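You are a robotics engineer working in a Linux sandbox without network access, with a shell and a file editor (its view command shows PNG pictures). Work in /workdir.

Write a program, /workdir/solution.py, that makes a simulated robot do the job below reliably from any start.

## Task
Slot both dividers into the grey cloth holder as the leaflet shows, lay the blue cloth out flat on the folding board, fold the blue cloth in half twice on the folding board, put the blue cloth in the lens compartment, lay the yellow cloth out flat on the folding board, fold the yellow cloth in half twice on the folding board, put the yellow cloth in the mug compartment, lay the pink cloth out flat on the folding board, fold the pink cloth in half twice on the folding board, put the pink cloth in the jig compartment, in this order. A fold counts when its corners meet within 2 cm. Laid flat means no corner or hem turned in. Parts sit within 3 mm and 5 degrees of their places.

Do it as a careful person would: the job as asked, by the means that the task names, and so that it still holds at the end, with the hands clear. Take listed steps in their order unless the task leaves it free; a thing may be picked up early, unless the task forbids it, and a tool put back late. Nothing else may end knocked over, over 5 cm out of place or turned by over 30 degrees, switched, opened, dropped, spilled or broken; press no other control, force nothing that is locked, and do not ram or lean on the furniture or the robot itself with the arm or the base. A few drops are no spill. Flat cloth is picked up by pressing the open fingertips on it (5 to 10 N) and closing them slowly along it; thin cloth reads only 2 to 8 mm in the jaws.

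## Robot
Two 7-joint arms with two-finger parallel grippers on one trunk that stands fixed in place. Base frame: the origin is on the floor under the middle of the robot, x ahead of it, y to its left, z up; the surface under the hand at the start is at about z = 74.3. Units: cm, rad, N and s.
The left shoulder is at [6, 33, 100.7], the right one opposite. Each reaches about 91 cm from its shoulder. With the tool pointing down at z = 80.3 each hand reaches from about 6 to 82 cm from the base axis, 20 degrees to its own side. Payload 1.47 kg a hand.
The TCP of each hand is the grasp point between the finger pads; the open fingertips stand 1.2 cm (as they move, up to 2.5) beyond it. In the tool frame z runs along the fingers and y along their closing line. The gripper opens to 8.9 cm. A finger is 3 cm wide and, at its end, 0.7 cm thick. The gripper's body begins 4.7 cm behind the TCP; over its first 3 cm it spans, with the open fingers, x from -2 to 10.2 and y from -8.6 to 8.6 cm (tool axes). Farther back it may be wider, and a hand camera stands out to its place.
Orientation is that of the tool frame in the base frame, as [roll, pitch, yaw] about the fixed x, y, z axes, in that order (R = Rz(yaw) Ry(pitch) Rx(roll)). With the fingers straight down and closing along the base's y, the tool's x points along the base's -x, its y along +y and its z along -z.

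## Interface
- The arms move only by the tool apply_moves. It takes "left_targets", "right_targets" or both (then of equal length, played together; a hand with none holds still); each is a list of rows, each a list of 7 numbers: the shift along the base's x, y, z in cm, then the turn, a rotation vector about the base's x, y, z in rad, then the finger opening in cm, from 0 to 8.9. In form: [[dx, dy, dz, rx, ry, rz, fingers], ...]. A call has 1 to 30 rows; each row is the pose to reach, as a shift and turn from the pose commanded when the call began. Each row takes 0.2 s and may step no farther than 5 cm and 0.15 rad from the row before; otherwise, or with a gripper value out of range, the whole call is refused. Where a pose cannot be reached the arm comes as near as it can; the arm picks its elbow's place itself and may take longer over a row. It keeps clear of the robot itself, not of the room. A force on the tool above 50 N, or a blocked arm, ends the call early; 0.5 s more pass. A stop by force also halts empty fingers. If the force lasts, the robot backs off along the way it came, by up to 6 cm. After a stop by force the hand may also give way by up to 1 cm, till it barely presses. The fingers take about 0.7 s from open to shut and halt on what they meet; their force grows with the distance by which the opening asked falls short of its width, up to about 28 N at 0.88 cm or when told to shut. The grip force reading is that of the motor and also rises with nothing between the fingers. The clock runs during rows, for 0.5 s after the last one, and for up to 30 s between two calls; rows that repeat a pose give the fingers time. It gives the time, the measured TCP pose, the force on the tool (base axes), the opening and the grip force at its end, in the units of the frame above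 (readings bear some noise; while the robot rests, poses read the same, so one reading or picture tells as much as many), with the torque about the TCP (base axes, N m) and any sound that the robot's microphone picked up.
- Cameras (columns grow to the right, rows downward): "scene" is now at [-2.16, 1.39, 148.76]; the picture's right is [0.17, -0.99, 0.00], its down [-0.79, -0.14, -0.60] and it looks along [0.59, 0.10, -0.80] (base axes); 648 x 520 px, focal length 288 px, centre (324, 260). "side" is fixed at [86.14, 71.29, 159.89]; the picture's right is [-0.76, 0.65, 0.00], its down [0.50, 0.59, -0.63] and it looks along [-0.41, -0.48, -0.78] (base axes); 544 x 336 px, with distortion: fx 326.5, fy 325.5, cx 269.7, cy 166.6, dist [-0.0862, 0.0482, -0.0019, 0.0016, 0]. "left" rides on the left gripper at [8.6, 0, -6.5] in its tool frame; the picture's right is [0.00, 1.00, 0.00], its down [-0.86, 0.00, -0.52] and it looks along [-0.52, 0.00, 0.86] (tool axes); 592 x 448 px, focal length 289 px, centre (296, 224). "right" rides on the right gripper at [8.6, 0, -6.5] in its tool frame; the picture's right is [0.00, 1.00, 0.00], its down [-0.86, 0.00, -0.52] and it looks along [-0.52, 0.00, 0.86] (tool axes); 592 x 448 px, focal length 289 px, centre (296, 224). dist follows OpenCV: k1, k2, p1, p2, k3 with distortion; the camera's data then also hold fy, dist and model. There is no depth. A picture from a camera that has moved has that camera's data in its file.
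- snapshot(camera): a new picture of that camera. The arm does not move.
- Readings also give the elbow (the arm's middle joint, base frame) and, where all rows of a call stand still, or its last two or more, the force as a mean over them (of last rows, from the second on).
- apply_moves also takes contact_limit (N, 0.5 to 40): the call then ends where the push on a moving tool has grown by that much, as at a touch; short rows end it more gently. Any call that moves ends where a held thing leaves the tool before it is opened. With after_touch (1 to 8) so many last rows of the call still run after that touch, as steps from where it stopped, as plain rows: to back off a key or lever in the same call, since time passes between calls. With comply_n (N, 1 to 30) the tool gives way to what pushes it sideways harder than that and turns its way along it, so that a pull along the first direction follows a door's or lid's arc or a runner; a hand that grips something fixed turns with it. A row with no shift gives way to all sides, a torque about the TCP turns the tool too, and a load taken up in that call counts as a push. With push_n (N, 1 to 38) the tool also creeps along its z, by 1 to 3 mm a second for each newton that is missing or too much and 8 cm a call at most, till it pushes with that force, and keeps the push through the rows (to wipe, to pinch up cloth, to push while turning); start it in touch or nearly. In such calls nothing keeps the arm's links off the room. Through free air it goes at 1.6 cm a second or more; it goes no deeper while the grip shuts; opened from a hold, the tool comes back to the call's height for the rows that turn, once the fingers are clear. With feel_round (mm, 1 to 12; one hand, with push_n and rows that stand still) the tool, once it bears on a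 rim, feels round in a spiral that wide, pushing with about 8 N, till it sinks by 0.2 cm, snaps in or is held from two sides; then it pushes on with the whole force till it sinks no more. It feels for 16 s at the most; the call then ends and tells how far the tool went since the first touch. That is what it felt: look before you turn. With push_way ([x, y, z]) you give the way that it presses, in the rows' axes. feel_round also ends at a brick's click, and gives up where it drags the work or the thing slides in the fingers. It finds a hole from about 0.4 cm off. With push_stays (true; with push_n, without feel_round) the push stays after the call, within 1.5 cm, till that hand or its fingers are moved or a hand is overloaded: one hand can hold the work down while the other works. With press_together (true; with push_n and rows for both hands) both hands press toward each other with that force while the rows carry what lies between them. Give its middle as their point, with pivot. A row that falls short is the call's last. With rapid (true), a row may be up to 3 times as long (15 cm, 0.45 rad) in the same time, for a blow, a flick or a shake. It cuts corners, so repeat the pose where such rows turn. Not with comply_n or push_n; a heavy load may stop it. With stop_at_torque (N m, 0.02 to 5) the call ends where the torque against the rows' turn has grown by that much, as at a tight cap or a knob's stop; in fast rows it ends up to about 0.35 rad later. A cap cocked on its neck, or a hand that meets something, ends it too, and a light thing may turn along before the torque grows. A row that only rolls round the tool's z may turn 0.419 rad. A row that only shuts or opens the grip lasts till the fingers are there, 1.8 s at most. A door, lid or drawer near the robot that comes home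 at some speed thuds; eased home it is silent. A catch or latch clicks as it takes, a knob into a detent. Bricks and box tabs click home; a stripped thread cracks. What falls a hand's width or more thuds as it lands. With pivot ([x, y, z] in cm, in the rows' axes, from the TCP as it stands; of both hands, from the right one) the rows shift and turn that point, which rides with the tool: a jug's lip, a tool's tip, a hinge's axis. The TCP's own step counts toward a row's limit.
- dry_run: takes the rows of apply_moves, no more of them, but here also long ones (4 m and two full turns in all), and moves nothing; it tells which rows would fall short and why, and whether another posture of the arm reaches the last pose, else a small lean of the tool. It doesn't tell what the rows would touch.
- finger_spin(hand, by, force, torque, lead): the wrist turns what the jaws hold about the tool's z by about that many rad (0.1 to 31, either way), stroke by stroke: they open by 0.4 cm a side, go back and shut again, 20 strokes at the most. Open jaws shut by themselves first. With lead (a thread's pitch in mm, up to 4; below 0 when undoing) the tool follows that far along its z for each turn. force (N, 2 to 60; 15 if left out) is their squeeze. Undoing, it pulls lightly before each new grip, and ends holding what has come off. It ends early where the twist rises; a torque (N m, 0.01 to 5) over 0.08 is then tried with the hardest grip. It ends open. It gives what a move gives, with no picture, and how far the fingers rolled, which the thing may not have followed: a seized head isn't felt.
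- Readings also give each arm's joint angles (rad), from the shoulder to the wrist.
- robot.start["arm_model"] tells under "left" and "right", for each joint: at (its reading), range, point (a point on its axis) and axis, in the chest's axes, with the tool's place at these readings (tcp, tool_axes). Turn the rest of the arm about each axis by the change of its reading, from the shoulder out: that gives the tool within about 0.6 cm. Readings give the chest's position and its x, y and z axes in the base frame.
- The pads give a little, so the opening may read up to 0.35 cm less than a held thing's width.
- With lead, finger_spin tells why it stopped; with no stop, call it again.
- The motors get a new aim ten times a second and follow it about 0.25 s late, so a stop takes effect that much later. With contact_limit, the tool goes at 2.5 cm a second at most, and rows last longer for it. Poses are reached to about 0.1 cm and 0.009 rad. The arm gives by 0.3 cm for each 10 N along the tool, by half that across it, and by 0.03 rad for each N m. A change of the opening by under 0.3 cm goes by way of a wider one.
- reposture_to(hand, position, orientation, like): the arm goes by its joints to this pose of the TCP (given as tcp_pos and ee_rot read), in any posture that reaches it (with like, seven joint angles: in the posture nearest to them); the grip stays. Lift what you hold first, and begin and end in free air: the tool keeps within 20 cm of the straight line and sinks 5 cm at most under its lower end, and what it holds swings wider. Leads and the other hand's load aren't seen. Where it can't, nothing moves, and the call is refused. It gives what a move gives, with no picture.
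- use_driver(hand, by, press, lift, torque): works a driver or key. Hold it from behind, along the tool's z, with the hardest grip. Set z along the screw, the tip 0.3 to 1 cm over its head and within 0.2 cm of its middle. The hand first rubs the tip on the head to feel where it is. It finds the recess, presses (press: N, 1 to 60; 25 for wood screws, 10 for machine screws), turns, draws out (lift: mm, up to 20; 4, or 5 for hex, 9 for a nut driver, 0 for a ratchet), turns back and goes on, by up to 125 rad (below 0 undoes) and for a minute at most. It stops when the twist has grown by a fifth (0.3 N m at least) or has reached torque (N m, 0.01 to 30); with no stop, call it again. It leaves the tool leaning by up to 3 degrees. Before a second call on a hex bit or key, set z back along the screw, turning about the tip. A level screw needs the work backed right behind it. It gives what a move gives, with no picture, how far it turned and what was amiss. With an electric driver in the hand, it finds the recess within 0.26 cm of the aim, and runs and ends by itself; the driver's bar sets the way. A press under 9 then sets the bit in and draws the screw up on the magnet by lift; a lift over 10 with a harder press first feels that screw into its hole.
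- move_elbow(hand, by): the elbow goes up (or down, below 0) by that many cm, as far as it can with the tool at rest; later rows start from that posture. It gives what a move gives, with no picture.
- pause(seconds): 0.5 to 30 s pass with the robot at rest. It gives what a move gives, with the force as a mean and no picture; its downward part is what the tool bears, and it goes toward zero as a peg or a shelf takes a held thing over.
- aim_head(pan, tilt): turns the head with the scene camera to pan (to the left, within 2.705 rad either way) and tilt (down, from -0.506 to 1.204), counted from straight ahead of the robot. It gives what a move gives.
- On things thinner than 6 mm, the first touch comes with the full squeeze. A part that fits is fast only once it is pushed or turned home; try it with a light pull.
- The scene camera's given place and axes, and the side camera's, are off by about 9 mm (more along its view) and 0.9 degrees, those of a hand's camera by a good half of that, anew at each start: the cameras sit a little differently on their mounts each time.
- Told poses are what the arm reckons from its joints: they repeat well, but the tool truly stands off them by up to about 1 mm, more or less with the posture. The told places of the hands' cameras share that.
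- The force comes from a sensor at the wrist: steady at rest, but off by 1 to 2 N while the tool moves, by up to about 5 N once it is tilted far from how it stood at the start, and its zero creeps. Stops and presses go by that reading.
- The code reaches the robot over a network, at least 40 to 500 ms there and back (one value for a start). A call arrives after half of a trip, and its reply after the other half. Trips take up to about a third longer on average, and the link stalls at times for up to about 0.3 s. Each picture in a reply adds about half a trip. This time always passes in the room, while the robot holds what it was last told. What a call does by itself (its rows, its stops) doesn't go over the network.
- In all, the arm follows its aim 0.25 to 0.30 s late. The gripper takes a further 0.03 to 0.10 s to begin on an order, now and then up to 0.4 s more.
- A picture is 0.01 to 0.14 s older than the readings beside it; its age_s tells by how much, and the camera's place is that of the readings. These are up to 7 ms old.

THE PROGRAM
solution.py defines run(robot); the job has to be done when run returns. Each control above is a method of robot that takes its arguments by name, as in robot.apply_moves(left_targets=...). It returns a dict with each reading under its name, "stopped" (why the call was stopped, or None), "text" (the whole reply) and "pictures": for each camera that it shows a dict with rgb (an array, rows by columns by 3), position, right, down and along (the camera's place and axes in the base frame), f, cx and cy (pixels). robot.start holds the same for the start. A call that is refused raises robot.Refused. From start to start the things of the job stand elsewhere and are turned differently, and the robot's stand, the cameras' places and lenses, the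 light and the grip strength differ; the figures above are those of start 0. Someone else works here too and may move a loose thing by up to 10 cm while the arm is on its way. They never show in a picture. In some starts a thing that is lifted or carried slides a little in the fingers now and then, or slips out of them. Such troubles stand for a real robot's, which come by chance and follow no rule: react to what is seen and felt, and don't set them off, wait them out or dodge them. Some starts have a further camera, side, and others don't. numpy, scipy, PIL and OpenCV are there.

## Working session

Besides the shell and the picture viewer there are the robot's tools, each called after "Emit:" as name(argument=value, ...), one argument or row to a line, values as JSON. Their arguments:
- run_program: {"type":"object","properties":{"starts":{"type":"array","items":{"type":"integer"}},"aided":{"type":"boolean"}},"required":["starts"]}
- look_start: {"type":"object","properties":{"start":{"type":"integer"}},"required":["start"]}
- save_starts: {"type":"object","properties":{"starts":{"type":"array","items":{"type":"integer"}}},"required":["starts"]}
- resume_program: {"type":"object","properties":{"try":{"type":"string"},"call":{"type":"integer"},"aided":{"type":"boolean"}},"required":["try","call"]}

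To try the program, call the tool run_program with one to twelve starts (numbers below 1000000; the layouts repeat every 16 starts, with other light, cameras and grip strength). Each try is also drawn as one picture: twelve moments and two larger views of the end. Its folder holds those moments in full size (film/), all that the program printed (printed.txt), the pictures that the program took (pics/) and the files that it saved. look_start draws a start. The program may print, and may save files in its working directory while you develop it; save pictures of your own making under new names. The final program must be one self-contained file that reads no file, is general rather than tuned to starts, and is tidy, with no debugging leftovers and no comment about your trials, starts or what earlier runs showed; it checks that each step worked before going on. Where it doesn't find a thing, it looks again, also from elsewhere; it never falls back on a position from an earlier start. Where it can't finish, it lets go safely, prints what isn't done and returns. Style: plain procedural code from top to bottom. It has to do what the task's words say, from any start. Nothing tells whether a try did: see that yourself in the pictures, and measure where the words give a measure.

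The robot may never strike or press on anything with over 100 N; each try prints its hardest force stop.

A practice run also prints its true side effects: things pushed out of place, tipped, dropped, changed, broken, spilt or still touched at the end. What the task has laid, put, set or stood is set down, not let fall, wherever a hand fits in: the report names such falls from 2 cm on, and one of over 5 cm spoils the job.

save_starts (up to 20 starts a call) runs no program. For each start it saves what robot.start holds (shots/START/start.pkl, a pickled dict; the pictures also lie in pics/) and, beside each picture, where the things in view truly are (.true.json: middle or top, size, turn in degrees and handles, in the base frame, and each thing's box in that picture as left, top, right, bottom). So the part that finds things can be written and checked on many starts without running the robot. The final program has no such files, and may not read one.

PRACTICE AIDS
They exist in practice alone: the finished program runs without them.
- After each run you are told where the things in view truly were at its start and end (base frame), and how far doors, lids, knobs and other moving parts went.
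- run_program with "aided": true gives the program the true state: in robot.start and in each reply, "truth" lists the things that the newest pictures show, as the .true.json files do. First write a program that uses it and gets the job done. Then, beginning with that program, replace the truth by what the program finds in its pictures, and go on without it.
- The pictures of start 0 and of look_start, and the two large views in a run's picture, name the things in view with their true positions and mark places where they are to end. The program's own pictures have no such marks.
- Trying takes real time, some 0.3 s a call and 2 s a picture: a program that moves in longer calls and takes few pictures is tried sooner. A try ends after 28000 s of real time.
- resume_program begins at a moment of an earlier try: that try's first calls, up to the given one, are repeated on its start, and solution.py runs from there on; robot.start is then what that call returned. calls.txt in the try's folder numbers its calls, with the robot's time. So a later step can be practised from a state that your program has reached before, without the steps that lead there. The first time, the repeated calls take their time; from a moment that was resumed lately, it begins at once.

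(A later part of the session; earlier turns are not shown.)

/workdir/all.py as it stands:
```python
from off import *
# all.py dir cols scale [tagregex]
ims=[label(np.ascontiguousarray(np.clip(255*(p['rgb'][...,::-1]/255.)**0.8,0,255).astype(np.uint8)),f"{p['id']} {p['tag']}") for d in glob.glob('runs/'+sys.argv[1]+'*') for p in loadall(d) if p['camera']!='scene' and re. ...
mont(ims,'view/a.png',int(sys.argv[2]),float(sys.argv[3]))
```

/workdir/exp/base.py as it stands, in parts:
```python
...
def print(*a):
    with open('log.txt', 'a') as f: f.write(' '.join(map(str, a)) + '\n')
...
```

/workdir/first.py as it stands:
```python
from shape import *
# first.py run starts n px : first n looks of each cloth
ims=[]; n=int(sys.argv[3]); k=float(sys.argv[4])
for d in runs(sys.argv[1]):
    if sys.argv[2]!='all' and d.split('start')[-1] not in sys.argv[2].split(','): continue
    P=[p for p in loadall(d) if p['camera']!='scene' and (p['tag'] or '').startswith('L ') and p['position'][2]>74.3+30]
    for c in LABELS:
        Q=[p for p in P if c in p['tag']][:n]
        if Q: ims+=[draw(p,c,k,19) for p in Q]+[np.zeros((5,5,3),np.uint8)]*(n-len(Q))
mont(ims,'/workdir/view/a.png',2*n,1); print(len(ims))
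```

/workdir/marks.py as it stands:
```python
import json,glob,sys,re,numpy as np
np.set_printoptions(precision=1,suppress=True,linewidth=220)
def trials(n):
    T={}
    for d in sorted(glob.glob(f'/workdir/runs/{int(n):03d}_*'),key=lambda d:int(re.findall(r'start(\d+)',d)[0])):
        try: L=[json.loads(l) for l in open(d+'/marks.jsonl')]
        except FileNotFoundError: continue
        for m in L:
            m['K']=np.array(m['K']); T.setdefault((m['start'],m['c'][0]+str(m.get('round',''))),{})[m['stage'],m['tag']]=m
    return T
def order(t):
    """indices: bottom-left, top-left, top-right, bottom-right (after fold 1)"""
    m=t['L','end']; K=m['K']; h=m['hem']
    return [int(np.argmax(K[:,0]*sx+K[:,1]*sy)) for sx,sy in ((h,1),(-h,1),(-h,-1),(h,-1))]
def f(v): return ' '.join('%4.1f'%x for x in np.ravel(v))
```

```bash
cd /workdir; python3 s36.py 38; grep -h "!!" runs/038_*/log.txt | sed 's/.*\[\(.*\)\] t=.*!! \(.\{60\}\).*/\1 \2/' | sed 's/[0-9.]\+/N/g' | sort | uniq -c | sort -rn | head -20
```

```text
0b fetc(0.47) spre(0.72) turn2.9(0.90) turn1.8(0.84) spre(0.83) turn-3.1(0.93) spre(0.93) =0.92 z0.1 | F1  0.2  4.5 z0.5 | F2 2.9 z0.4 | S 3.0 z0.4 
0y fetc(0.32) spre(0.68) turn3.1(0.88) turn1.7(0.88) spre(0.86) turn3.0(0.79) spre(0.90) =0.94 z0.2 | F1  1.3  0.5 z0.4 | F2 2.0 z1.4 | S 2.9 z1.1 
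0p fetc(0.52) turn-1.7(0.83) spre(0.79) turn-3.0(0.88) spre(0.85) turn3.1(0.90) spre(0.94) =0.93 z1.0 | F1  2.5  3.3 z0.5 | F2 2.5 z0.5 | S 6.8 z3.8 
    ['@FAIL it would not lie flat', '@FAIL it would not lie flat', '@FAIL it would not lie flat'] 1624.2
1b fetc(0.53) turn-1.8(0.82) spre(0.80) =1.0 z0.5 | F1  3.3  1.2 z0.7 | F2 4.7 z0.4 | S 5.7 z1.5 
1y fetc(0.32) turn0.5(0.56) spre(0.58) =0.98 z0.1 | F1  2.8  0.9 z0.5 | F2 6.5 z0.5 | S 6.4 z0.5 
1p fetc(1.00) turn-1.6(0.87) spre(0.86) turn1.5(0.92) spre(0.93) turn3.0(0.86) spre(0.87) =0.89 z0.5 | F1  2.2  1.4 z0.8 | F2 2.5 z1.1 | S 3.6 z2.7 
    ['@FAIL it would not lie flat'] 1253.5
2b fetc(0.44) turn-2.0(0.69) spre(0.70) turn3.1(0.84) turn-1.1(0.78) turn-0.6(0.82) spre(0.79) =0.86 z0.7 | F1  1.2  1.6 z0.8 | F2 5.1 z2.2 | S 8.2 z2.6 
2y fetc(0.32) spre(0.57) turn2.6(0.80) spre(0.81) turn3.0(0.95) spre(0.93) turn3.0(0.96) =0.9 z0.5 | F1  2.0  3.1 z0.9 | F2 2.2 z0.9 | S 2.8 z1.3 
2p fetc(1.00) turn-1.5(0.89) spre(0.87) turn1.5(0.96) =0.96 z0.9 | F1  2.8  4.2 z1.2 | F2 4.9 z1.0 | S 4.2 z4.2 
    ['@FAIL it would not lie flat', '@FAIL it would not lie flat'] 1391.9
4b fetc(0.50) spre(0.77) turn-1.8(0.92) turn-1.8(0.90) spre(0.89) turn2.9(0.93) spre(0.93) =0.94 z0.1 | F1  0.6  1.1 z0.7 | F2 1.5 z0.5 | S 1.4 z0.7 
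4y fetc(0.31) spre(0.66) turn2.8(0.64) spre(0.64) turn-3.0(0.91) spre(0.89) turn3.1(0.88) =0.83 z0.3 | F1  2.6  1.6 z0.5 | F2 2.9 z0.5 | S 3.5 z0.7 
4p fetc(1.00) turn-1.6(0.89) spre(0.87) =1.0 z0.3 | F1  1.5  2.3 z0.4 | F2 2.5 z1.5 | S 4.5 z1.5 
    ['@FAIL it would not lie flat', '@FAIL it would not lie flat'] 1466.2
5b fetc(0.44) spre(0.74) turn-3.0(0.92) spre(0.94) turn-3.0(0.88) spre(0.95) =1.0 z0.1 | F1  1.5  2.3 z0.4 | F2 2.1 z0.4 | S 3.2 z0.5 
5y fetc(0.33) spre(0.67) turn3.1(0.92) spre(0.87) turn3.1(0.86) spre(0.90) turn-3.1(0.87) =0.81 z0.5 | F1  0.8  0.4 z0.2 | F2 4.8 z0.9 | S 5.2 z0.5 
5p fetc(0.32) fetc(0.39) turn-1.6(0.74) spre(0.73) turn3.1(0.82) turn-2.8(0.86) turn0.9(0.79) =0.8 z0.4 | F1  0.6  0.4 z0.3 | F2 1.9 z1.3 | S 2.5 z1.3 
    ['@FAIL it would not lie flat', '@FAIL it would not lie flat'] 1568.2
6b fetc(0.50) turn-2.0(0.82) spre(0.81) turn3.1(0.88) spre(0.90) turn-1.6(0.95) =0.98 z0.1 | F1  3.2  0.5 z0.4 | F2 3.9 z1.3 | S 4.4 z1.3 
6y fetc(0.34) spre(0.69) turn3.0(0.89) turn1.6(0.88) spre(0.84) turn3.1(0.89) spre(0.88) =0.83 z0.2 | F1  1.6  2.2 z0.8 | F2 3.9 z0.5 | S 4.1 z1.1 
6p fetc(0.51) turn-1.5(0.84) spre(0.82) turn1.5(0.95) spre(0.95) turn3.0(0.93) spre(0.84) =0.94 z0.2 | F1  2.8  1.4 z0.8 | F2 4.0 z0.4 | S 5.6 z1.6 
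    ['@FAIL it would not lie flat', '@FAIL it would not lie flat'] 1668.9
7b fetc(0.44) turn-1.9(0.90) spre(0.88) turn1.5(0.96) =0.96 z0.8 | F1  1.3  0.5 z1.2 | F2 1.8 z0.8 | S 1.6 z0.9 
7y fetc(0.33) turn-3.1(0.72) spre(0.73) turn-3.0(0.79) spre(0.74) turn3.0(0.95) spre(0.90) =0.95 z0.5 | F1  0.7  1.4 z0.8 | F2 2.2 z0.3 | S 3.8 z1.8 
7p fetc(0.50) turn-1.4(0.77) spre(0.78) turn1.6(0.79) spre(0.88) turn3.0(0.85) turn1.9(0.77) =0.77 z0.2 | F1  2.5  2.8 z0.8 | F2 3.1 z0.6 | S 3.2 z1.9 
    ['@FAIL it would not lie flat', '@FAIL it would not lie flat'] 1480.0
9b fetc(0.47) spre(0.78) turn3.1(0.85) spre(0.84) turn3.0(0.92) spre(0.74) turn3.1(0.84) =0.76 z0.2 | F1  3.2  3.4 z0.6 
    ['@FAIL it would not lie flat', '@FAIL no grip'] 637.3
10b fetc(0.52) spre(0.71) turn-3.1(0.82) spre(0.84) turn3.1(0.91) spre(0.86) turn3.1(0.88) =0.74 z1.1 | F1  2.5  1.3 z0.8 | F2 3.4 z0.8 | S 4.6 z0.8 
10y fetc(0.31) spre(0.80) turn-3.1(0.93) spre(0.91) turn3.0(0.91) spre(0.93) turn3.0(0.94) =0.88 z0.7 | F1  1.4  1.2 z0.5 | F2 4.3 z1.2 | S 4.8 z0.5 
10p fetc(0.51) turn-1.5(0.79) spre(0.76) turn-3.1(0.95) spre(0.95) turn3.1(0.93) spre(0.93) =0.96 z0.9 | F1  1.3  0.6 z0.5 | F2 2.1 z1.3 | S 2.1 z1.3 
    ['@FAIL it would not lie flat', '@FAIL it would not lie flat', '@FAIL it would not lie flat'] 1890.1
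13b fetc(0.52) spre(0.74) turn-3.0(0.84) spre(0.86) turn3.1(0.88) spre(0.91) turn-3.1(0.83) =0.83 z0.6 | F1  1.3  1.5 z0.7 | F2 3.8 z1.3 | S 8.2 z2.4 
13y fetc(0.32) turn0.4(0.66) spre(0.68) turn3.0(0.89) spre(0.85) turn3.1(0.91) spre(0.91) =0.87 z0.5 | F1  2.3  0.6 z0.7 !F2 | F2 4.3 z0.4 | S 6.8 z0.5 
13p fetc(0.50) turn-1.6(0.87) spre(0.76) turn-2.9(0.73) spre(0.81) turn-3.0(0.88) spre(0.82) =0.86 z0.7 | F1  1.1  2.6 z0.8 | F2 3.2 z0.4 !S | S 16.9 z1.2 
    ['@FAIL it would not lie flat', '@FAIL it would not lie flat', '@FAIL it would not lie flat'] 1909.0
14b fetc(0.46) turn-1.7(0.85) spre(0.84) turn3.1(0.95) spre(0.85) turn-3.0(0.91) spre(0.86) =0.86 z0.2 | F1  0.6  1.1 z0.5 | F2 1.9 z0.5 | S 2.8 z0.7 
14y fetc(0.34) spre(0.62) turn2.6(0.72) turn1.8(0.71) spre(0.64) turn3.1(0.90) turn-1.0(0.81) =0.88 z0.5 | F1  0.7  1.6 z0.3 | F2 2.1 z1.5 | S 2.0 z0.7 
14p fetc(1.00) turn-1.6(0.88) spre(0.86) turn1.5(0.89) spre(0.95) turn-1.6(0.87) spre(0.91) =0.84 z0.1 | F1  2.1  3.1 z1.9 | F2 2.8 z0.7 
    ['@FAIL it would not lie flat', '@FAIL it would not lie flat', '@FAIL it would not lie flat', '@FAIL no grip'] 1685.4
15b fetc(0.49) turn-1.7(0.82) spre(0.81) turn3.1(0.87) spre(0.94) turn3.1(0.95) spre(0.84) =0.85 z0.1 | F1  4.1  3.3 z0.1 | F2 18.1 z0.4 | S 17.8 z3.5 
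15y fetc(0.34) spre(0.67) turn-1.6(0.91) spre(0.89) turn-1.7(0.89) spre(0.91) turn1.6(0.90) =0.91 z1.9 | F1  0.9  3.4 z0.5 | F2 3.0 z2.8 | S 2.9 z2.5 
15p fetc(0.55) turn-1.7(0.89) spre(0.90) turn-3.0(0.92) spre(0.95) turn3.1(0.90) spre(0.94) =0.97 z0.2 | F1  1.8  0.8 z0.5 | F2 1.4 z0.6 | S 2.4 z0.7 
    ['@FAIL it would not lie flat', '@FAIL it would not lie flat', '@FAIL it would not lie flat'] 1601.0
     42 clear_cloth>rise stopped in row N (left hand): the held thing left the tool; 
     38 clear_cloth>rise stopped in row N (right hand): the held thing left the tool;
      7 spread>draw_out left hand out of reach, approached as far as the arm can: ro
      2 spread>lay_hem left hand out of reach, approached as far as the arm can: ro
      2 scoop>take right hand out of reach, approached as far as the arm can: r
      1 shove>hover right hand out of reach, approached as far as the arm can: r
      1 run>stow right hand out of reach, approached as far as the arm can: r
      1 run>fold_again left hand out of reach, approached as far as the arm can: ro
      1 open_on_cloth>work_fingers stopped in row N (right hand): the arm was blocked (forearm 
      1 fold_once>lay_hem right hand out of reach, approached as far as the arm can: r
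      1 fold_once>draw_out left hand out of reach, approached as far as the arm can: ro
      1 divider_view>look_at right hand out of reach, approached as far as the arm can: r
      1   #N [clear_cloth>rise] t=N | l [N, -N, N, N, N, N] F=[-N, -N, N] o=N g=N T=[N, N, N] j=[N, N, -N, N, -N, N, N] | r [N, -N, N, -N, N, -N] F=[-N, N, N] o=N g=N T=[-N, N, -N] j=[-N, -N, N, N, N, N, -N] !! the left wrist leant on something, up to N N
```

```bash
cd /workdir; sed -i 's/2\*n,1)/n*(1 if n>4 else 2),1)/' first.py; python3 first.py 38 0,14 8 5.2; cat > t3.py <<'E'
from marks import *
for d in sorted(glob.glob(f'runs/038_*'),key=lambda d:int(re.findall(r'start(\d+)',d)[0])):
    if d.split('start')[-1] not in ('0','14'): continue
    L=[json.loads(l) for l in open(d+'/marks.jsonl')]
    for c in ('blue','yellow','pink'):
        M=[m for m in L if m['c']==c]
        if not M: continue
        V=M[0]['V']; print(d.split('start')[-1]+c[0]+' in%.1f b%.1f w%d d%.1f fl%d r%.3f'%(V['inset0'],V['bite0'],V['wipe'],V['deep'],V['fland'],V['roll1']))
E
python3 t3.py
```

```text
48
0b in3.0 b4.6 w1 d2.0 fl1 r0.030
0y in1.5 b5.3 w0 d2.0 fl1 r0.012
0p in3.0 b4.6 w1 d3.5 fl0 r0.012
14b in3.0 b4.6 w1 d3.5 fl0 r0.012
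14y in3.0 b5.3 w0 d3.5 fl1 r0.012
14p in3.0 b5.3 w0 d2.0 fl1 r0.030
```

View /workdir/view/a.png

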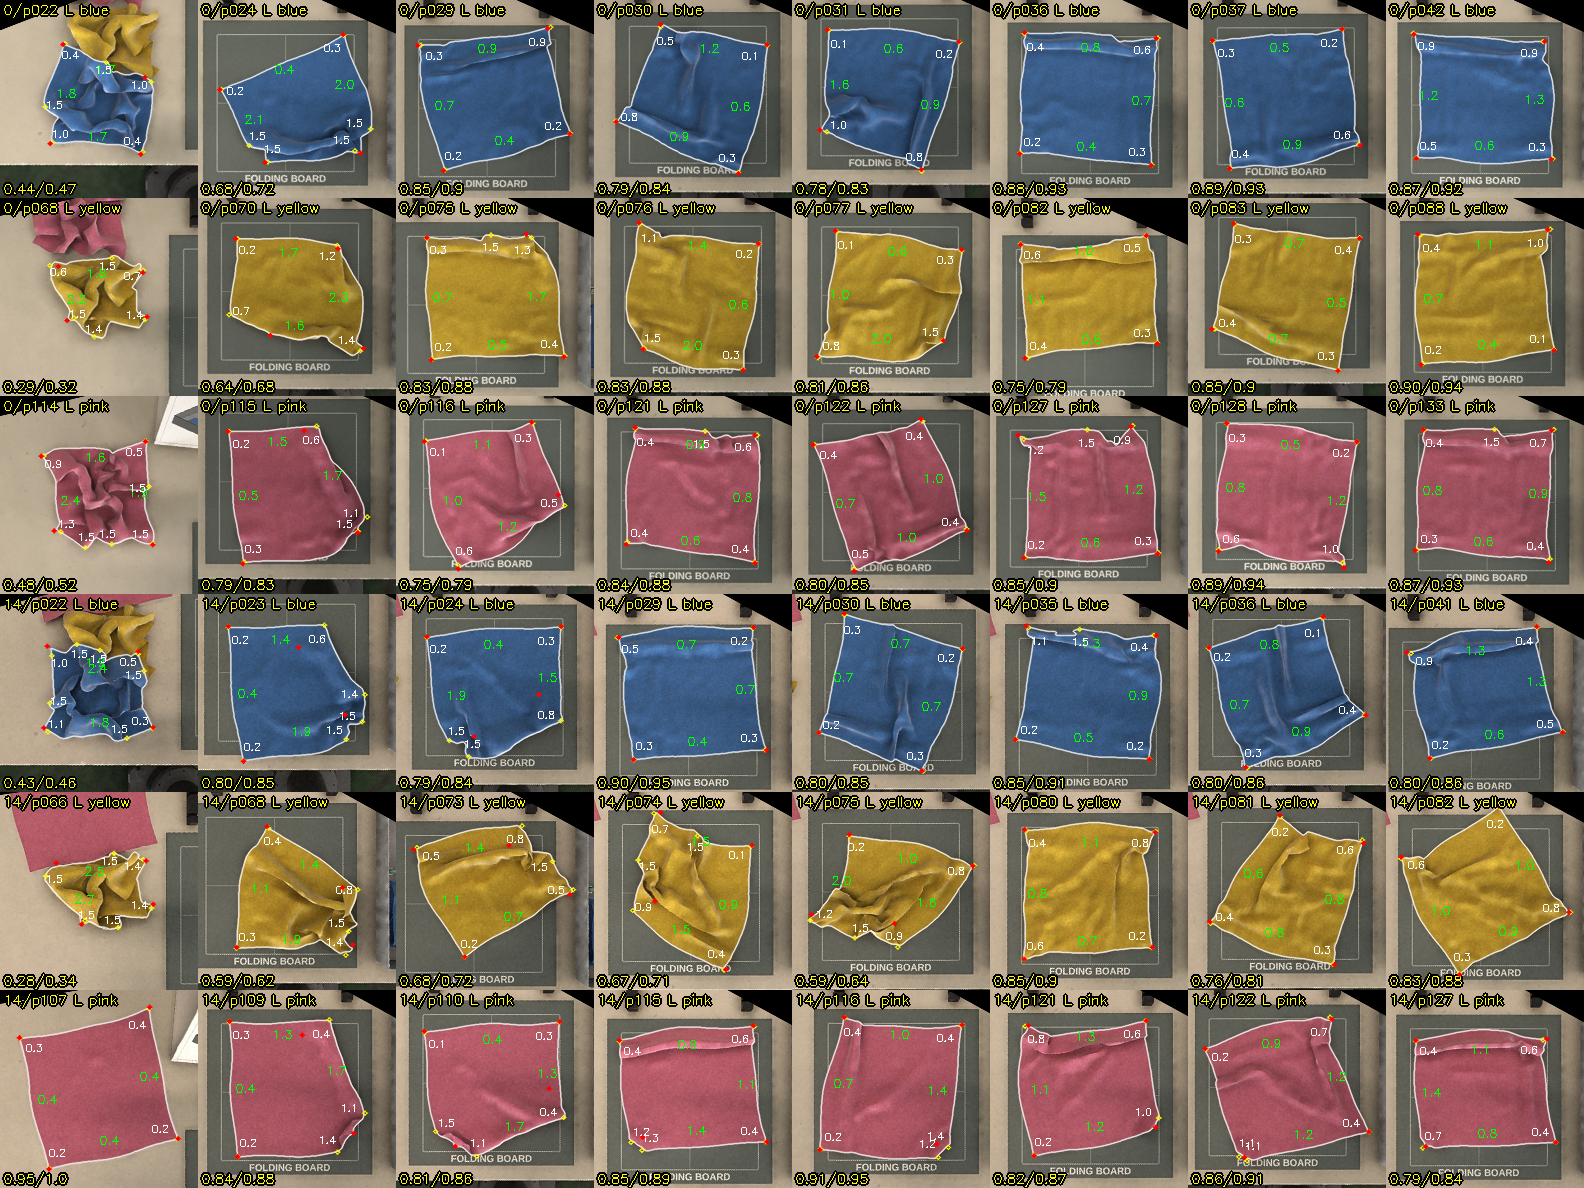

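```bash
cd /workdir; cat > t3.py <<'E'
from marks import *
from collections import defaultdict
R=defaultdict(list)
for d in sorted(glob.glob(f'runs/038_*'),key=lambda d:int(re.findall(r'start(\d+)',d)[0])):
    L=[json.loads(l) for l in open(d+'/marks.jsonl')]
    for i,m in enumerate(L):
        if m['stage']=='L' and m['tag']=='held' and L[i-1]['tag']=='pinched':
            V=m['V']; K=np.array(m['K']); E=np.array(L[i+1]['K'])
            for h in ('left','right'):
                H=np.array(m['hands'][h]); j=np.linalg.norm(K[:,:2]-H[:2],axis=1).argmin()
                n=[k for k in ((j+1)%4,(j+3)%4)]; n=min(n,key=lambda k:K[k,0])
                if np.linalg.norm(K[j,:2]-H[:2])<5: R[V['inset0'],V['bite0'],V['roll1']].append([K[j,0]-H[0],E[j,0]-K[j,0],E[n,0]-K[n,0],np.linalg.norm(K[j]-K[n]),np.linalg.norm(E[j]-E[n]),L[i+1]['top']])
for k in sorted(R): a=np.array(R[k]); print(k,len(a),'flap,move,farmove,len0,len1,top',f(np.median(a,0)),' sd',f(a.std(0)))
print()
for d in sorted(glob.glob(f'runs/038_*'),key=lambda d:int(re.findall(r'start(\d+)',d)[0])):
    L=[json.loads(l) for l in open(d+'/marks.jsonl')]
    for i,m in enumerate(L):
        if m['stage']=='F1' and m['tag']=='held':
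            V=m['V']; K=np.array(m['K']); E=np.array(L[i+1]['K']); P=np.array(L[i-3]['K']); s=V['edge1']; S=np.array(L[i-1]['K'])
            o='%3s e%+d b%.1f r%.2f'%(d.split('start')[-1]+m['c'][0],s,V['bite1'],V['roll1'])
            for h,sy in (('left',1),('right',-1)):
                t=np.argmax(P[:,0]*s+P[:,1]*sy); b=np.argmax(-P[:,0]*s+P[:,1]*sy); H=np.array(m['hands'][h])
                o+=' | o%.1f flap %s bot %s err %s'%(H[3],f(s*np.array([K[t,0]-H[0],E[t,0]-H[0]])),f(s*np.array([S[b,0]-H[0],K[b,0]-H[0],E[b,0]-H[0]])),f((E[t]-E[b])[:2]*[s,sy]))
            print(o)
E
python3 t3.py
```

```text
(1.5, 4.6, 0.012) 16 flap,move,farmove,len0,len1,top  1.3  2.6  0.2 22.3 25.0  1.7  sd  0.3  0.9  0.9  1.2  1.3  0.7
(1.5, 4.6, 0.03) 18 flap,move,farmove,len0,len1,top  1.3  3.6  0.8 20.6 22.8  2.2  sd  0.4  1.0  1.1  1.7  1.8  0.1
(1.5, 5.3, 0.012) 18 flap,move,farmove,len0,len1,top  2.5  3.8  1.6 20.6 21.8  2.5  sd  0.7  0.8  1.6  2.8  3.1  0.5
(1.5, 5.3, 0.03) 33 flap,move,farmove,len0,len1,top  2.5  3.6  1.6 20.6 22.1  2.3  sd  0.7  1.0  1.3  0.8  1.3  0.4
(3.0, 4.6, 0.012) 19 flap,move,farmove,len0,len1,top  1.4  3.4  0.5 20.8 23.7  2.2  sd  0.6  1.0  1.3  1.0  1.3  0.4
(3.0, 4.6, 0.03) 26 flap,move,farmove,len0,len1,top  1.3  3.0  0.4 21.1 23.7  1.8  sd  0.7  0.9  0.8  2.1  2.0  0.3
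(3.0, 5.3, 0.012) 21 flap,move,farmove,len0,len1,top  1.4  3.6  0.6 20.8 22.1  2.0  sd  0.8  0.7  1.6  2.5  3.1  0.6
(3.0, 5.3, 0.03) 17 flap,move,farmove,len0,len1,top  2.2  2.8  0.5 20.5 22.1  2.1  sd  0.7  1.0  0.7  1.5  1.8  0.4

 0b e+1 b5.3 r0.03 | o0.3 flap  1.1  4.3 bot  4.5  4.2  4.4 err -0.1  0.1 | o0.3 flap  3.4  7.2 bot  4.8  5.4  5.8 err  1.4 -4.2
 0y e+1 b4.6 r0.01 | o0.2 flap  2.4  5.9 bot  3.9  4.7  5.6 err  0.3  0.3 | o0.8 flap  2.4  6.0 bot  4.3  4.2  4.9 err  1.1 -0.7
 0p e-1 b4.6 r0.01 | o0.2 flap  1.3  2.0 bot  4.4  5.4  5.3 err -3.3 -0.3 | o0.2 flap  1.3  5.3 bot  4.2  4.2  7.7 err -2.4  0.5
 1b e+1 b4.6 r0.01 | o0.2 flap  1.3  4.8 bot  4.1  4.1  5.9 err -1.1 -0.1 | o0.2 flap  1.2  5.7 bot  4.3  5.5  8.9 err -3.2  0.5
 1y e-1 b5.3 r0.01 | o0.2 flap  2.5  5.3 bot  4.9  4.6  4.8 err  0.5 -0.7 | o0.2 flap  2.3  5.9 bot  5.0  6.0  8.3 err -2.4  1.3
 1p e-1 b5.3 r0.03 | o0.2 flap  2.2  5.7 bot  5.1  5.6  7.8 err -2.1  0.3 | o0.2 flap  1.9  3.0 bot  5.1  4.0  4.1 err -1.1 -0.4
 2b e+1 b5.3 r0.03 | o0.2 flap  2.5  3.2 bot  4.9  4.5  4.8 err -1.6  0.3 | o0.4 flap  2.7  4.9 bot  5.0  4.8  5.6 err -0.7 -0.6
 2y e-1 b5.3 r0.03 | o0.2 flap  2.6  4.8 bot  5.2  5.3  6.4 err -1.6 -1.1 | o0.3 flap  1.0  4.4 bot  4.5  5.1  7.4 err -3.0  0.7
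 2p e-1 b5.3 r0.03 | o0.2 flap  1.2  4.6 bot  5.2  5.3  8.7 err -4.1  0.2 | o0.3 flap  1.0  2.0 bot  5.2  4.4  4.4 err -2.4 -0.8
 4b e-1 b5.3 r0.03 | o0.2 flap  2.7  5.0 bot  4.9  4.6  5.9 err -0.9 -0.3 | o0.2 flap  2.5  6.1 bot  5.1  5.5  6.6 err -0.5  0.1
 4y e+1 b4.6 r0.01 | o0.2 flap  1.4  4.7 bot  4.7  5.1  7.1 err -2.4  0.8 | o0.2 flap  2.2  4.9 bot  4.1  3.7  3.8 err  1.1 -1.1
 4p e-1 b4.6 r0.01 | o0.2 flap  1.1  2.1 bot  4.1  3.8  4.3 err -2.2 -0.6 | o0.2 flap  1.3  5.2 bot  4.4  4.2  6.5 err -1.3  0.6
 5b e-1 b5.3 r0.01 | o0.2 flap  1.3  4.8 bot  4.8  4.8  7.1 err -2.3  0.4 | o0.2 flap  1.3  3.2 bot  4.9  4.6  4.6 err -1.4 -0.4
 5y e+1 b4.6 r0.03 | o0.2 flap  0.6  4.7 bot  4.2  3.8  3.8 err  0.8 -0.2 | o0.2 flap  2.3  5.0 bot  4.2  4.4  5.3 err -0.3  0.2
 5p e-1 b4.6 r0.01 | o0.2 flap  1.1  4.0 bot  4.3  3.6  4.2 err -0.2 -0.3 | o0.2 flap  1.2  4.6 bot  4.4  3.4  4.1 err  0.5  0.4
 6b e+1 b4.6 r0.01 | o0.2 flap  1.3  4.8 bot  4.5  4.9  5.3 err -0.5 -0.1 | o0.2 flap  1.0  4.7 bot  4.1  4.7  7.7 err -3.0  1.1
 6y e-1 b4.6 r0.03 | o0.2 flap  1.3  3.6 bot  4.3  4.6  5.7 err -2.1  0.2 | o0.2 flap  1.3  4.7 bot  4.4  5.0  6.1 err -1.4 -0.4
 6p e+1 b5.3 r0.03 | o0.3 flap  2.4  3.8 bot  5.3  5.9  6.0 err -2.2 -1.7 | o0.2 flap  2.1  6.2 bot  4.2  4.5  7.2 err -1.0  0.9
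 7b e+1 b5.3 r0.01 | o0.3 flap  2.2  5.2 bot  5.0  4.7  5.1 err  0.1 -0.4 | o0.2 flap  2.3  6.5 bot  3.9  4.2  7.6 err -1.1 -0.6
 7y e+1 b5.3 r0.01 | o0.2 flap  1.2  4.5 bot  5.2  3.8  4.4 err  0.1  0.7 | o0.2 flap  2.5  5.4 bot  4.9  5.7  6.3 err -0.9 -1.0
 7p e+1 b4.6 r0.01 | o0.2 flap  1.0  5.2 bot  4.2  4.0  7.9 err -2.7  0.6 | o0.2 flap  2.5  6.2 bot  4.4  4.2  4.2 err  1.9 -1.7
 9b e-1 b5.3 r0.03 | o0.3 flap  1.1  5.1 bot  4.8  4.4  7.7 err -2.6  1.8 | o0.3 flap  2.0  3.1 bot  5.3  5.9  6.0 err -2.9 -1.7
10b e+1 b4.6 r0.03 | o0.2 flap  1.2  2.4 bot  4.3  4.0  4.8 err -2.4  0.2 | o0.2 flap  2.1  6.2 bot  4.2  4.2  4.9 err  1.3 -0.3
10y e-1 b5.3 r0.03 | o0.2 flap  1.2  4.7 bot  4.9  4.9  6.0 err -1.3  0.3 | o0.2 flap  2.6  4.1 bot  5.2  4.9  5.1 err -1.0 -0.6
10p e+1 b5.3 r0.03 | o0.2 flap  1.2  4.3 bot  4.7  3.9  4.1 err  0.2  0.5 | o0.2 flap  2.4  5.9 bot  4.9  4.8  5.2 err  0.7 -1.1
13b e+1 b4.6 r0.03 | o0.3 flap  1.3  4.3 bot  4.3  5.2  5.7 err -1.4 -0.2 | o0.3 flap  1.0  4.3 bot  4.1  2.7  3.1 err  1.2  0.3
13y e-1 b4.6 r0.01 | o0.2 flap  2.4  5.2 bot  4.4  4.3  5.0 err  0.2  0.1 | o0.2 flap  0.7  3.7 bot  4.3  4.1  5.9 err -2.2 -0.5
13p e-1 b5.3 r0.01 | o0.2 flap  2.4  6.3 bot  5.1  5.4  8.8 err -2.5  0.0 | o0.2 flap  2.5  6.4 bot  4.9  5.0  7.3 err -0.9  0.2
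14b e-1 b4.6 r0.01 | o0.2 flap  2.5  5.7 bot  4.3  5.4  6.1 err -0.4 -0.9 | o0.9 flap  1.5  4.7 bot  4.4  3.4  4.1 err  0.6 -0.0
14y e-1 b5.3 r0.01 | o0.3 flap  2.0  5.4 bot  4.5  3.4  4.2 err  1.2 -1.0 | o0.2 flap  2.5  6.4 bot  5.0  4.4  6.7 err -0.3 -0.6
14p e+1 b4.6 r0.03 | o0.4 flap  1.4  3.8 bot  5.0  4.7  5.5 err -1.7  2.0 | o0.3 flap  1.4  4.8 bot  4.2  4.2  6.8 err -2.1 -0.1
15b e+1 b4.6 r0.03 | o0.2 flap  1.1  6.8 bot  4.2  3.6  3.7 err  3.1  1.1 | o0.4 flap  1.4  7.6 bot  4.2  4.3  4.3 err  3.3 -2.4
15y e+1 b4.6 r0.03 | o0.2 flap  1.3  3.7 bot  4.3  4.5  4.5 err -0.8  0.4 | o0.2 flap  2.8  6.1 bot  2.2  2.2  2.9 err  3.3 -0.6
15p e-1 b5.3 r0.01 | o0.3 flap  1.3  4.9 bot  4.9  5.2  5.7 err -0.8 -0.2 | o0.2 flap  2.6  6.6 bot  5.0  4.8  8.3 err -1.7  0.5
```

```bash
cd /workdir
grep -h "open_on_cloth" runs/038_start14/log.txt | sed -n 1,24p | cut -c1-170; python3 all.py 038_start14 6 0.44 "z held"
```

```text
  #126 [lay_hem>open_on_cloth] t=301.6 | l [58.67, 18.45, 74.71, 1.57, 0.01, 0.0] F=[0.3, -0.1, 0.0] o=0.25 g=22.6 T=[0.02, 0.0, 0.0] j=[0.0, 0.54, 0.29, 1.94, -0.24, 0.6
  #127 [open_on_cloth>touch_down] t=302.9 | l [58.69, 18.45, 74.63, 1.57, 0.01, 0.0] F=[-0.1, 0.2, 1.1] o=0.25 g=22.7 T=[-0.01, -0.02, -0.01] j=[0.0, 0.55, 0.28, 1.93, -0
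  #128 [open_on_cloth>work_fingers] t=305.5 | l [60.68, 18.47, 74.41, 1.57, 0.01, 0.0] F=[-0.9, -0.1, 3.0] o=4.09 g=0.9 T=[0.05, 0.1, 0.0] j=[0.01, 0.6, 0.27, 1.84, -0.24
  #129 [lay_hem>open_on_cloth] t=306.6 | r [58.73, -1.42, 74.83, -1.57, 0.01, -0.0] F=[-0.3, -0.2, 0.4] o=0.25 g=22.9 T=[0.03, -0.07, 0.0] j=[0.52, 0.72, 0.03, 1.6, -0.04
  #130 [open_on_cloth>touch_down] t=308.0 | r [58.74, -1.4, 74.7, -1.57, 0.01, -0.0] F=[-0.3, -0.3, 1.2] o=0.25 g=22.7 T=[0.02, -0.08, -0.01] j=[0.52, 0.72, 0.03, 1.6, -0
  #131 [open_on_cloth>work_fingers] t=310.7 | r [60.68, -1.43, 74.43, -1.57, 0.01, -0.0] F=[-0.8, 0.3, 2.5] o=4.0 g=0.8 T=[-0.01, 0.01, -0.02] j=[0.5, 0.78, 0.03, 1.5, -0
  #161 [lay_hem>open_on_cloth] t=390.4 | l [58.66, 17.36, 74.75, 1.57, 0.02, 0.0] F=[0.0, 0.4, 0.1] o=0.25 g=22.6 T=[-0.06, -0.01, -0.01] j=[0.52, 0.54, -0.24, 1.92, 0.19
  #162 [open_on_cloth>touch_down] t=391.8 | l [58.73, 17.34, 74.65, 1.57, 0.02, 0.0] F=[0.4, -0.2, 1.2] o=0.25 g=23.3 T=[0.03, -0.01, -0.01] j=[0.52, 0.55, -0.24, 1.92, 0
  #163 [open_on_cloth>work_fingers] t=394.4 | l [60.69, 17.4, 74.53, 1.57, 0.01, -0.0] F=[-0.4, 0.0, 2.4] o=4.03 g=0.2 T=[-0.02, -0.01, 0.01] j=[0.5, 0.6, -0.24, 1.83, 0.
  #164 [lay_hem>open_on_cloth] t=395.6 | r [58.66, -0.29, 74.74, -1.57, 0.01, 0.0] F=[-0.2, -0.1, -0.1] o=0.25 g=22.7 T=[0.04, -0.07, -0.02] j=[0.54, 0.73, 0.02, 1.57, -0
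  #165 [open_on_cloth>touch_down] t=396.9 | r [58.69, -0.31, 74.56, -1.57, 0.01, 0.0] F=[-0.1, 0.0, 0.5] o=0.25 g=22.8 T=[0.02, -0.06, -0.02] j=[0.54, 0.74, 0.02, 1.57, -
  #166 [open_on_cloth>work_fingers] t=399.6 | r [60.63, -0.28, 74.45, -1.57, 0.01, 0.0] F=[-1.0, 0.2, 2.5] o=4.0 g=0.5 T=[0.0, 0.05, -0.02] j=[0.53, 0.79, 0.02, 1.47, -0.
  #196 [lay_hem>open_on_cloth] t=489.1 | l [58.65, 16.93, 74.75, 1.57, 0.01, -0.0] F=[-0.2, 0.3, 0.4] o=0.25 g=22.8 T=[-0.04, -0.07, 0.0] j=[0.25, 0.53, 0.05, 1.92, -0.05
  #197 [open_on_cloth>touch_down] t=490.5 | l [58.66, 16.92, 74.7, 1.57, 0.01, -0.0] F=[-0.1, 0.2, 1.1] o=0.25 g=23.0 T=[0.0, -0.04, 0.0] j=[0.25, 0.53, 0.05, 1.92, -0.05
  #198 [open_on_cloth>work_fingers] t=493.1 | l [60.65, 16.96, 74.55, 1.57, 0.01, -0.0] F=[-0.5, -0.3, 2.4] o=4.03 g=0.8 T=[0.02, 0.08, 0.01] j=[0.24, 0.59, 0.05, 1.83, -
  #199 [lay_hem>open_on_cloth] t=494.2 | r [58.65, 0.13, 74.77, -1.57, 0.01, 0.0] F=[-0.4, 0.0, -0.2] o=0.19 g=22.7 T=[0.0, -0.09, -0.01] j=[0.56, 0.74, 0.0, 1.56, -0.01,
  #200 [open_on_cloth>touch_down] t=495.7 | r [58.73, 0.16, 74.58, -1.57, 0.01, 0.0] F=[0.0, 0.1, 0.8] o=0.19 g=23.6 T=[0.0, -0.07, -0.01] j=[0.56, 0.74, 0.0, 1.56, -0.01
  #201 [open_on_cloth>work_fingers] t=498.3 | r [60.67, 0.14, 74.45, -1.57, 0.02, 0.0] F=[-1.2, 0.1, 2.4] o=4.0 g=0.1 T=[-0.02, -0.08, -0.01] j=[0.55, 0.8, -0.0, 1.47, -0
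  #227 [lay_hem>open_on_cloth] t=560.1 | l [45.24, 22.26, 75.02, 1.57, -0.01, 0.0] F=[0.2, -1.1, 0.8] o=0.25 g=23.0 T=[-0.04, 0.03, 0.0] j=[-0.09, 0.19, 0.35, 2.47, -0.12
  #228 [open_on_cloth>touch_down] t=561.5 | l [45.27, 22.26, 74.74, 1.57, -0.01, 0.0] F=[0.0, -0.9, 1.7] o=0.25 g=22.8 T=[-0.02, 0.02, 0.0] j=[-0.09, 0.2, 0.34, 2.47, -0.
  #229 [open_on_cloth>work_fingers] t=564.2 | l [43.22, 22.33, 74.55, 1.57, -0.01, 0.0] F=[0.5, 0.4, 1.4] o=4.03 g=0.3 T=[0.0, -0.05, 0.0] j=[-0.09, 0.15, 0.35, 2.54, -0.
  #230 [lay_hem>open_on_cloth] t=565.3 | r [45.12, -0.98, 74.94, -1.57, -0.01, -0.0] F=[-0.1, -0.1, -0.3] o=0.93 g=22.8 T=[0.03, -0.03, 0.0] j=[0.55, 0.43, 0.14, 2.09, -0
  #231 [open_on_cloth>touch_down] t=566.9 | r [45.21, -0.9, 74.65, -1.57, -0.01, -0.0] F=[-0.2, 0.3, 1.0] o=0.87 g=23.0 T=[0.0, -0.08, -0.01] j=[0.55, 0.44, 0.14, 2.09, -
  #232 [open_on_cloth>work_fingers] t=569.5 | r [43.15, -0.97, 74.5, -1.57, -0.01, 0.0] F=[0.6, -0.1, 1.9] o=4.03 g=0.9 T=[0.03, -0.08, -0.03] j=[0.56, 0.4, 0.15, 2.16, -
```

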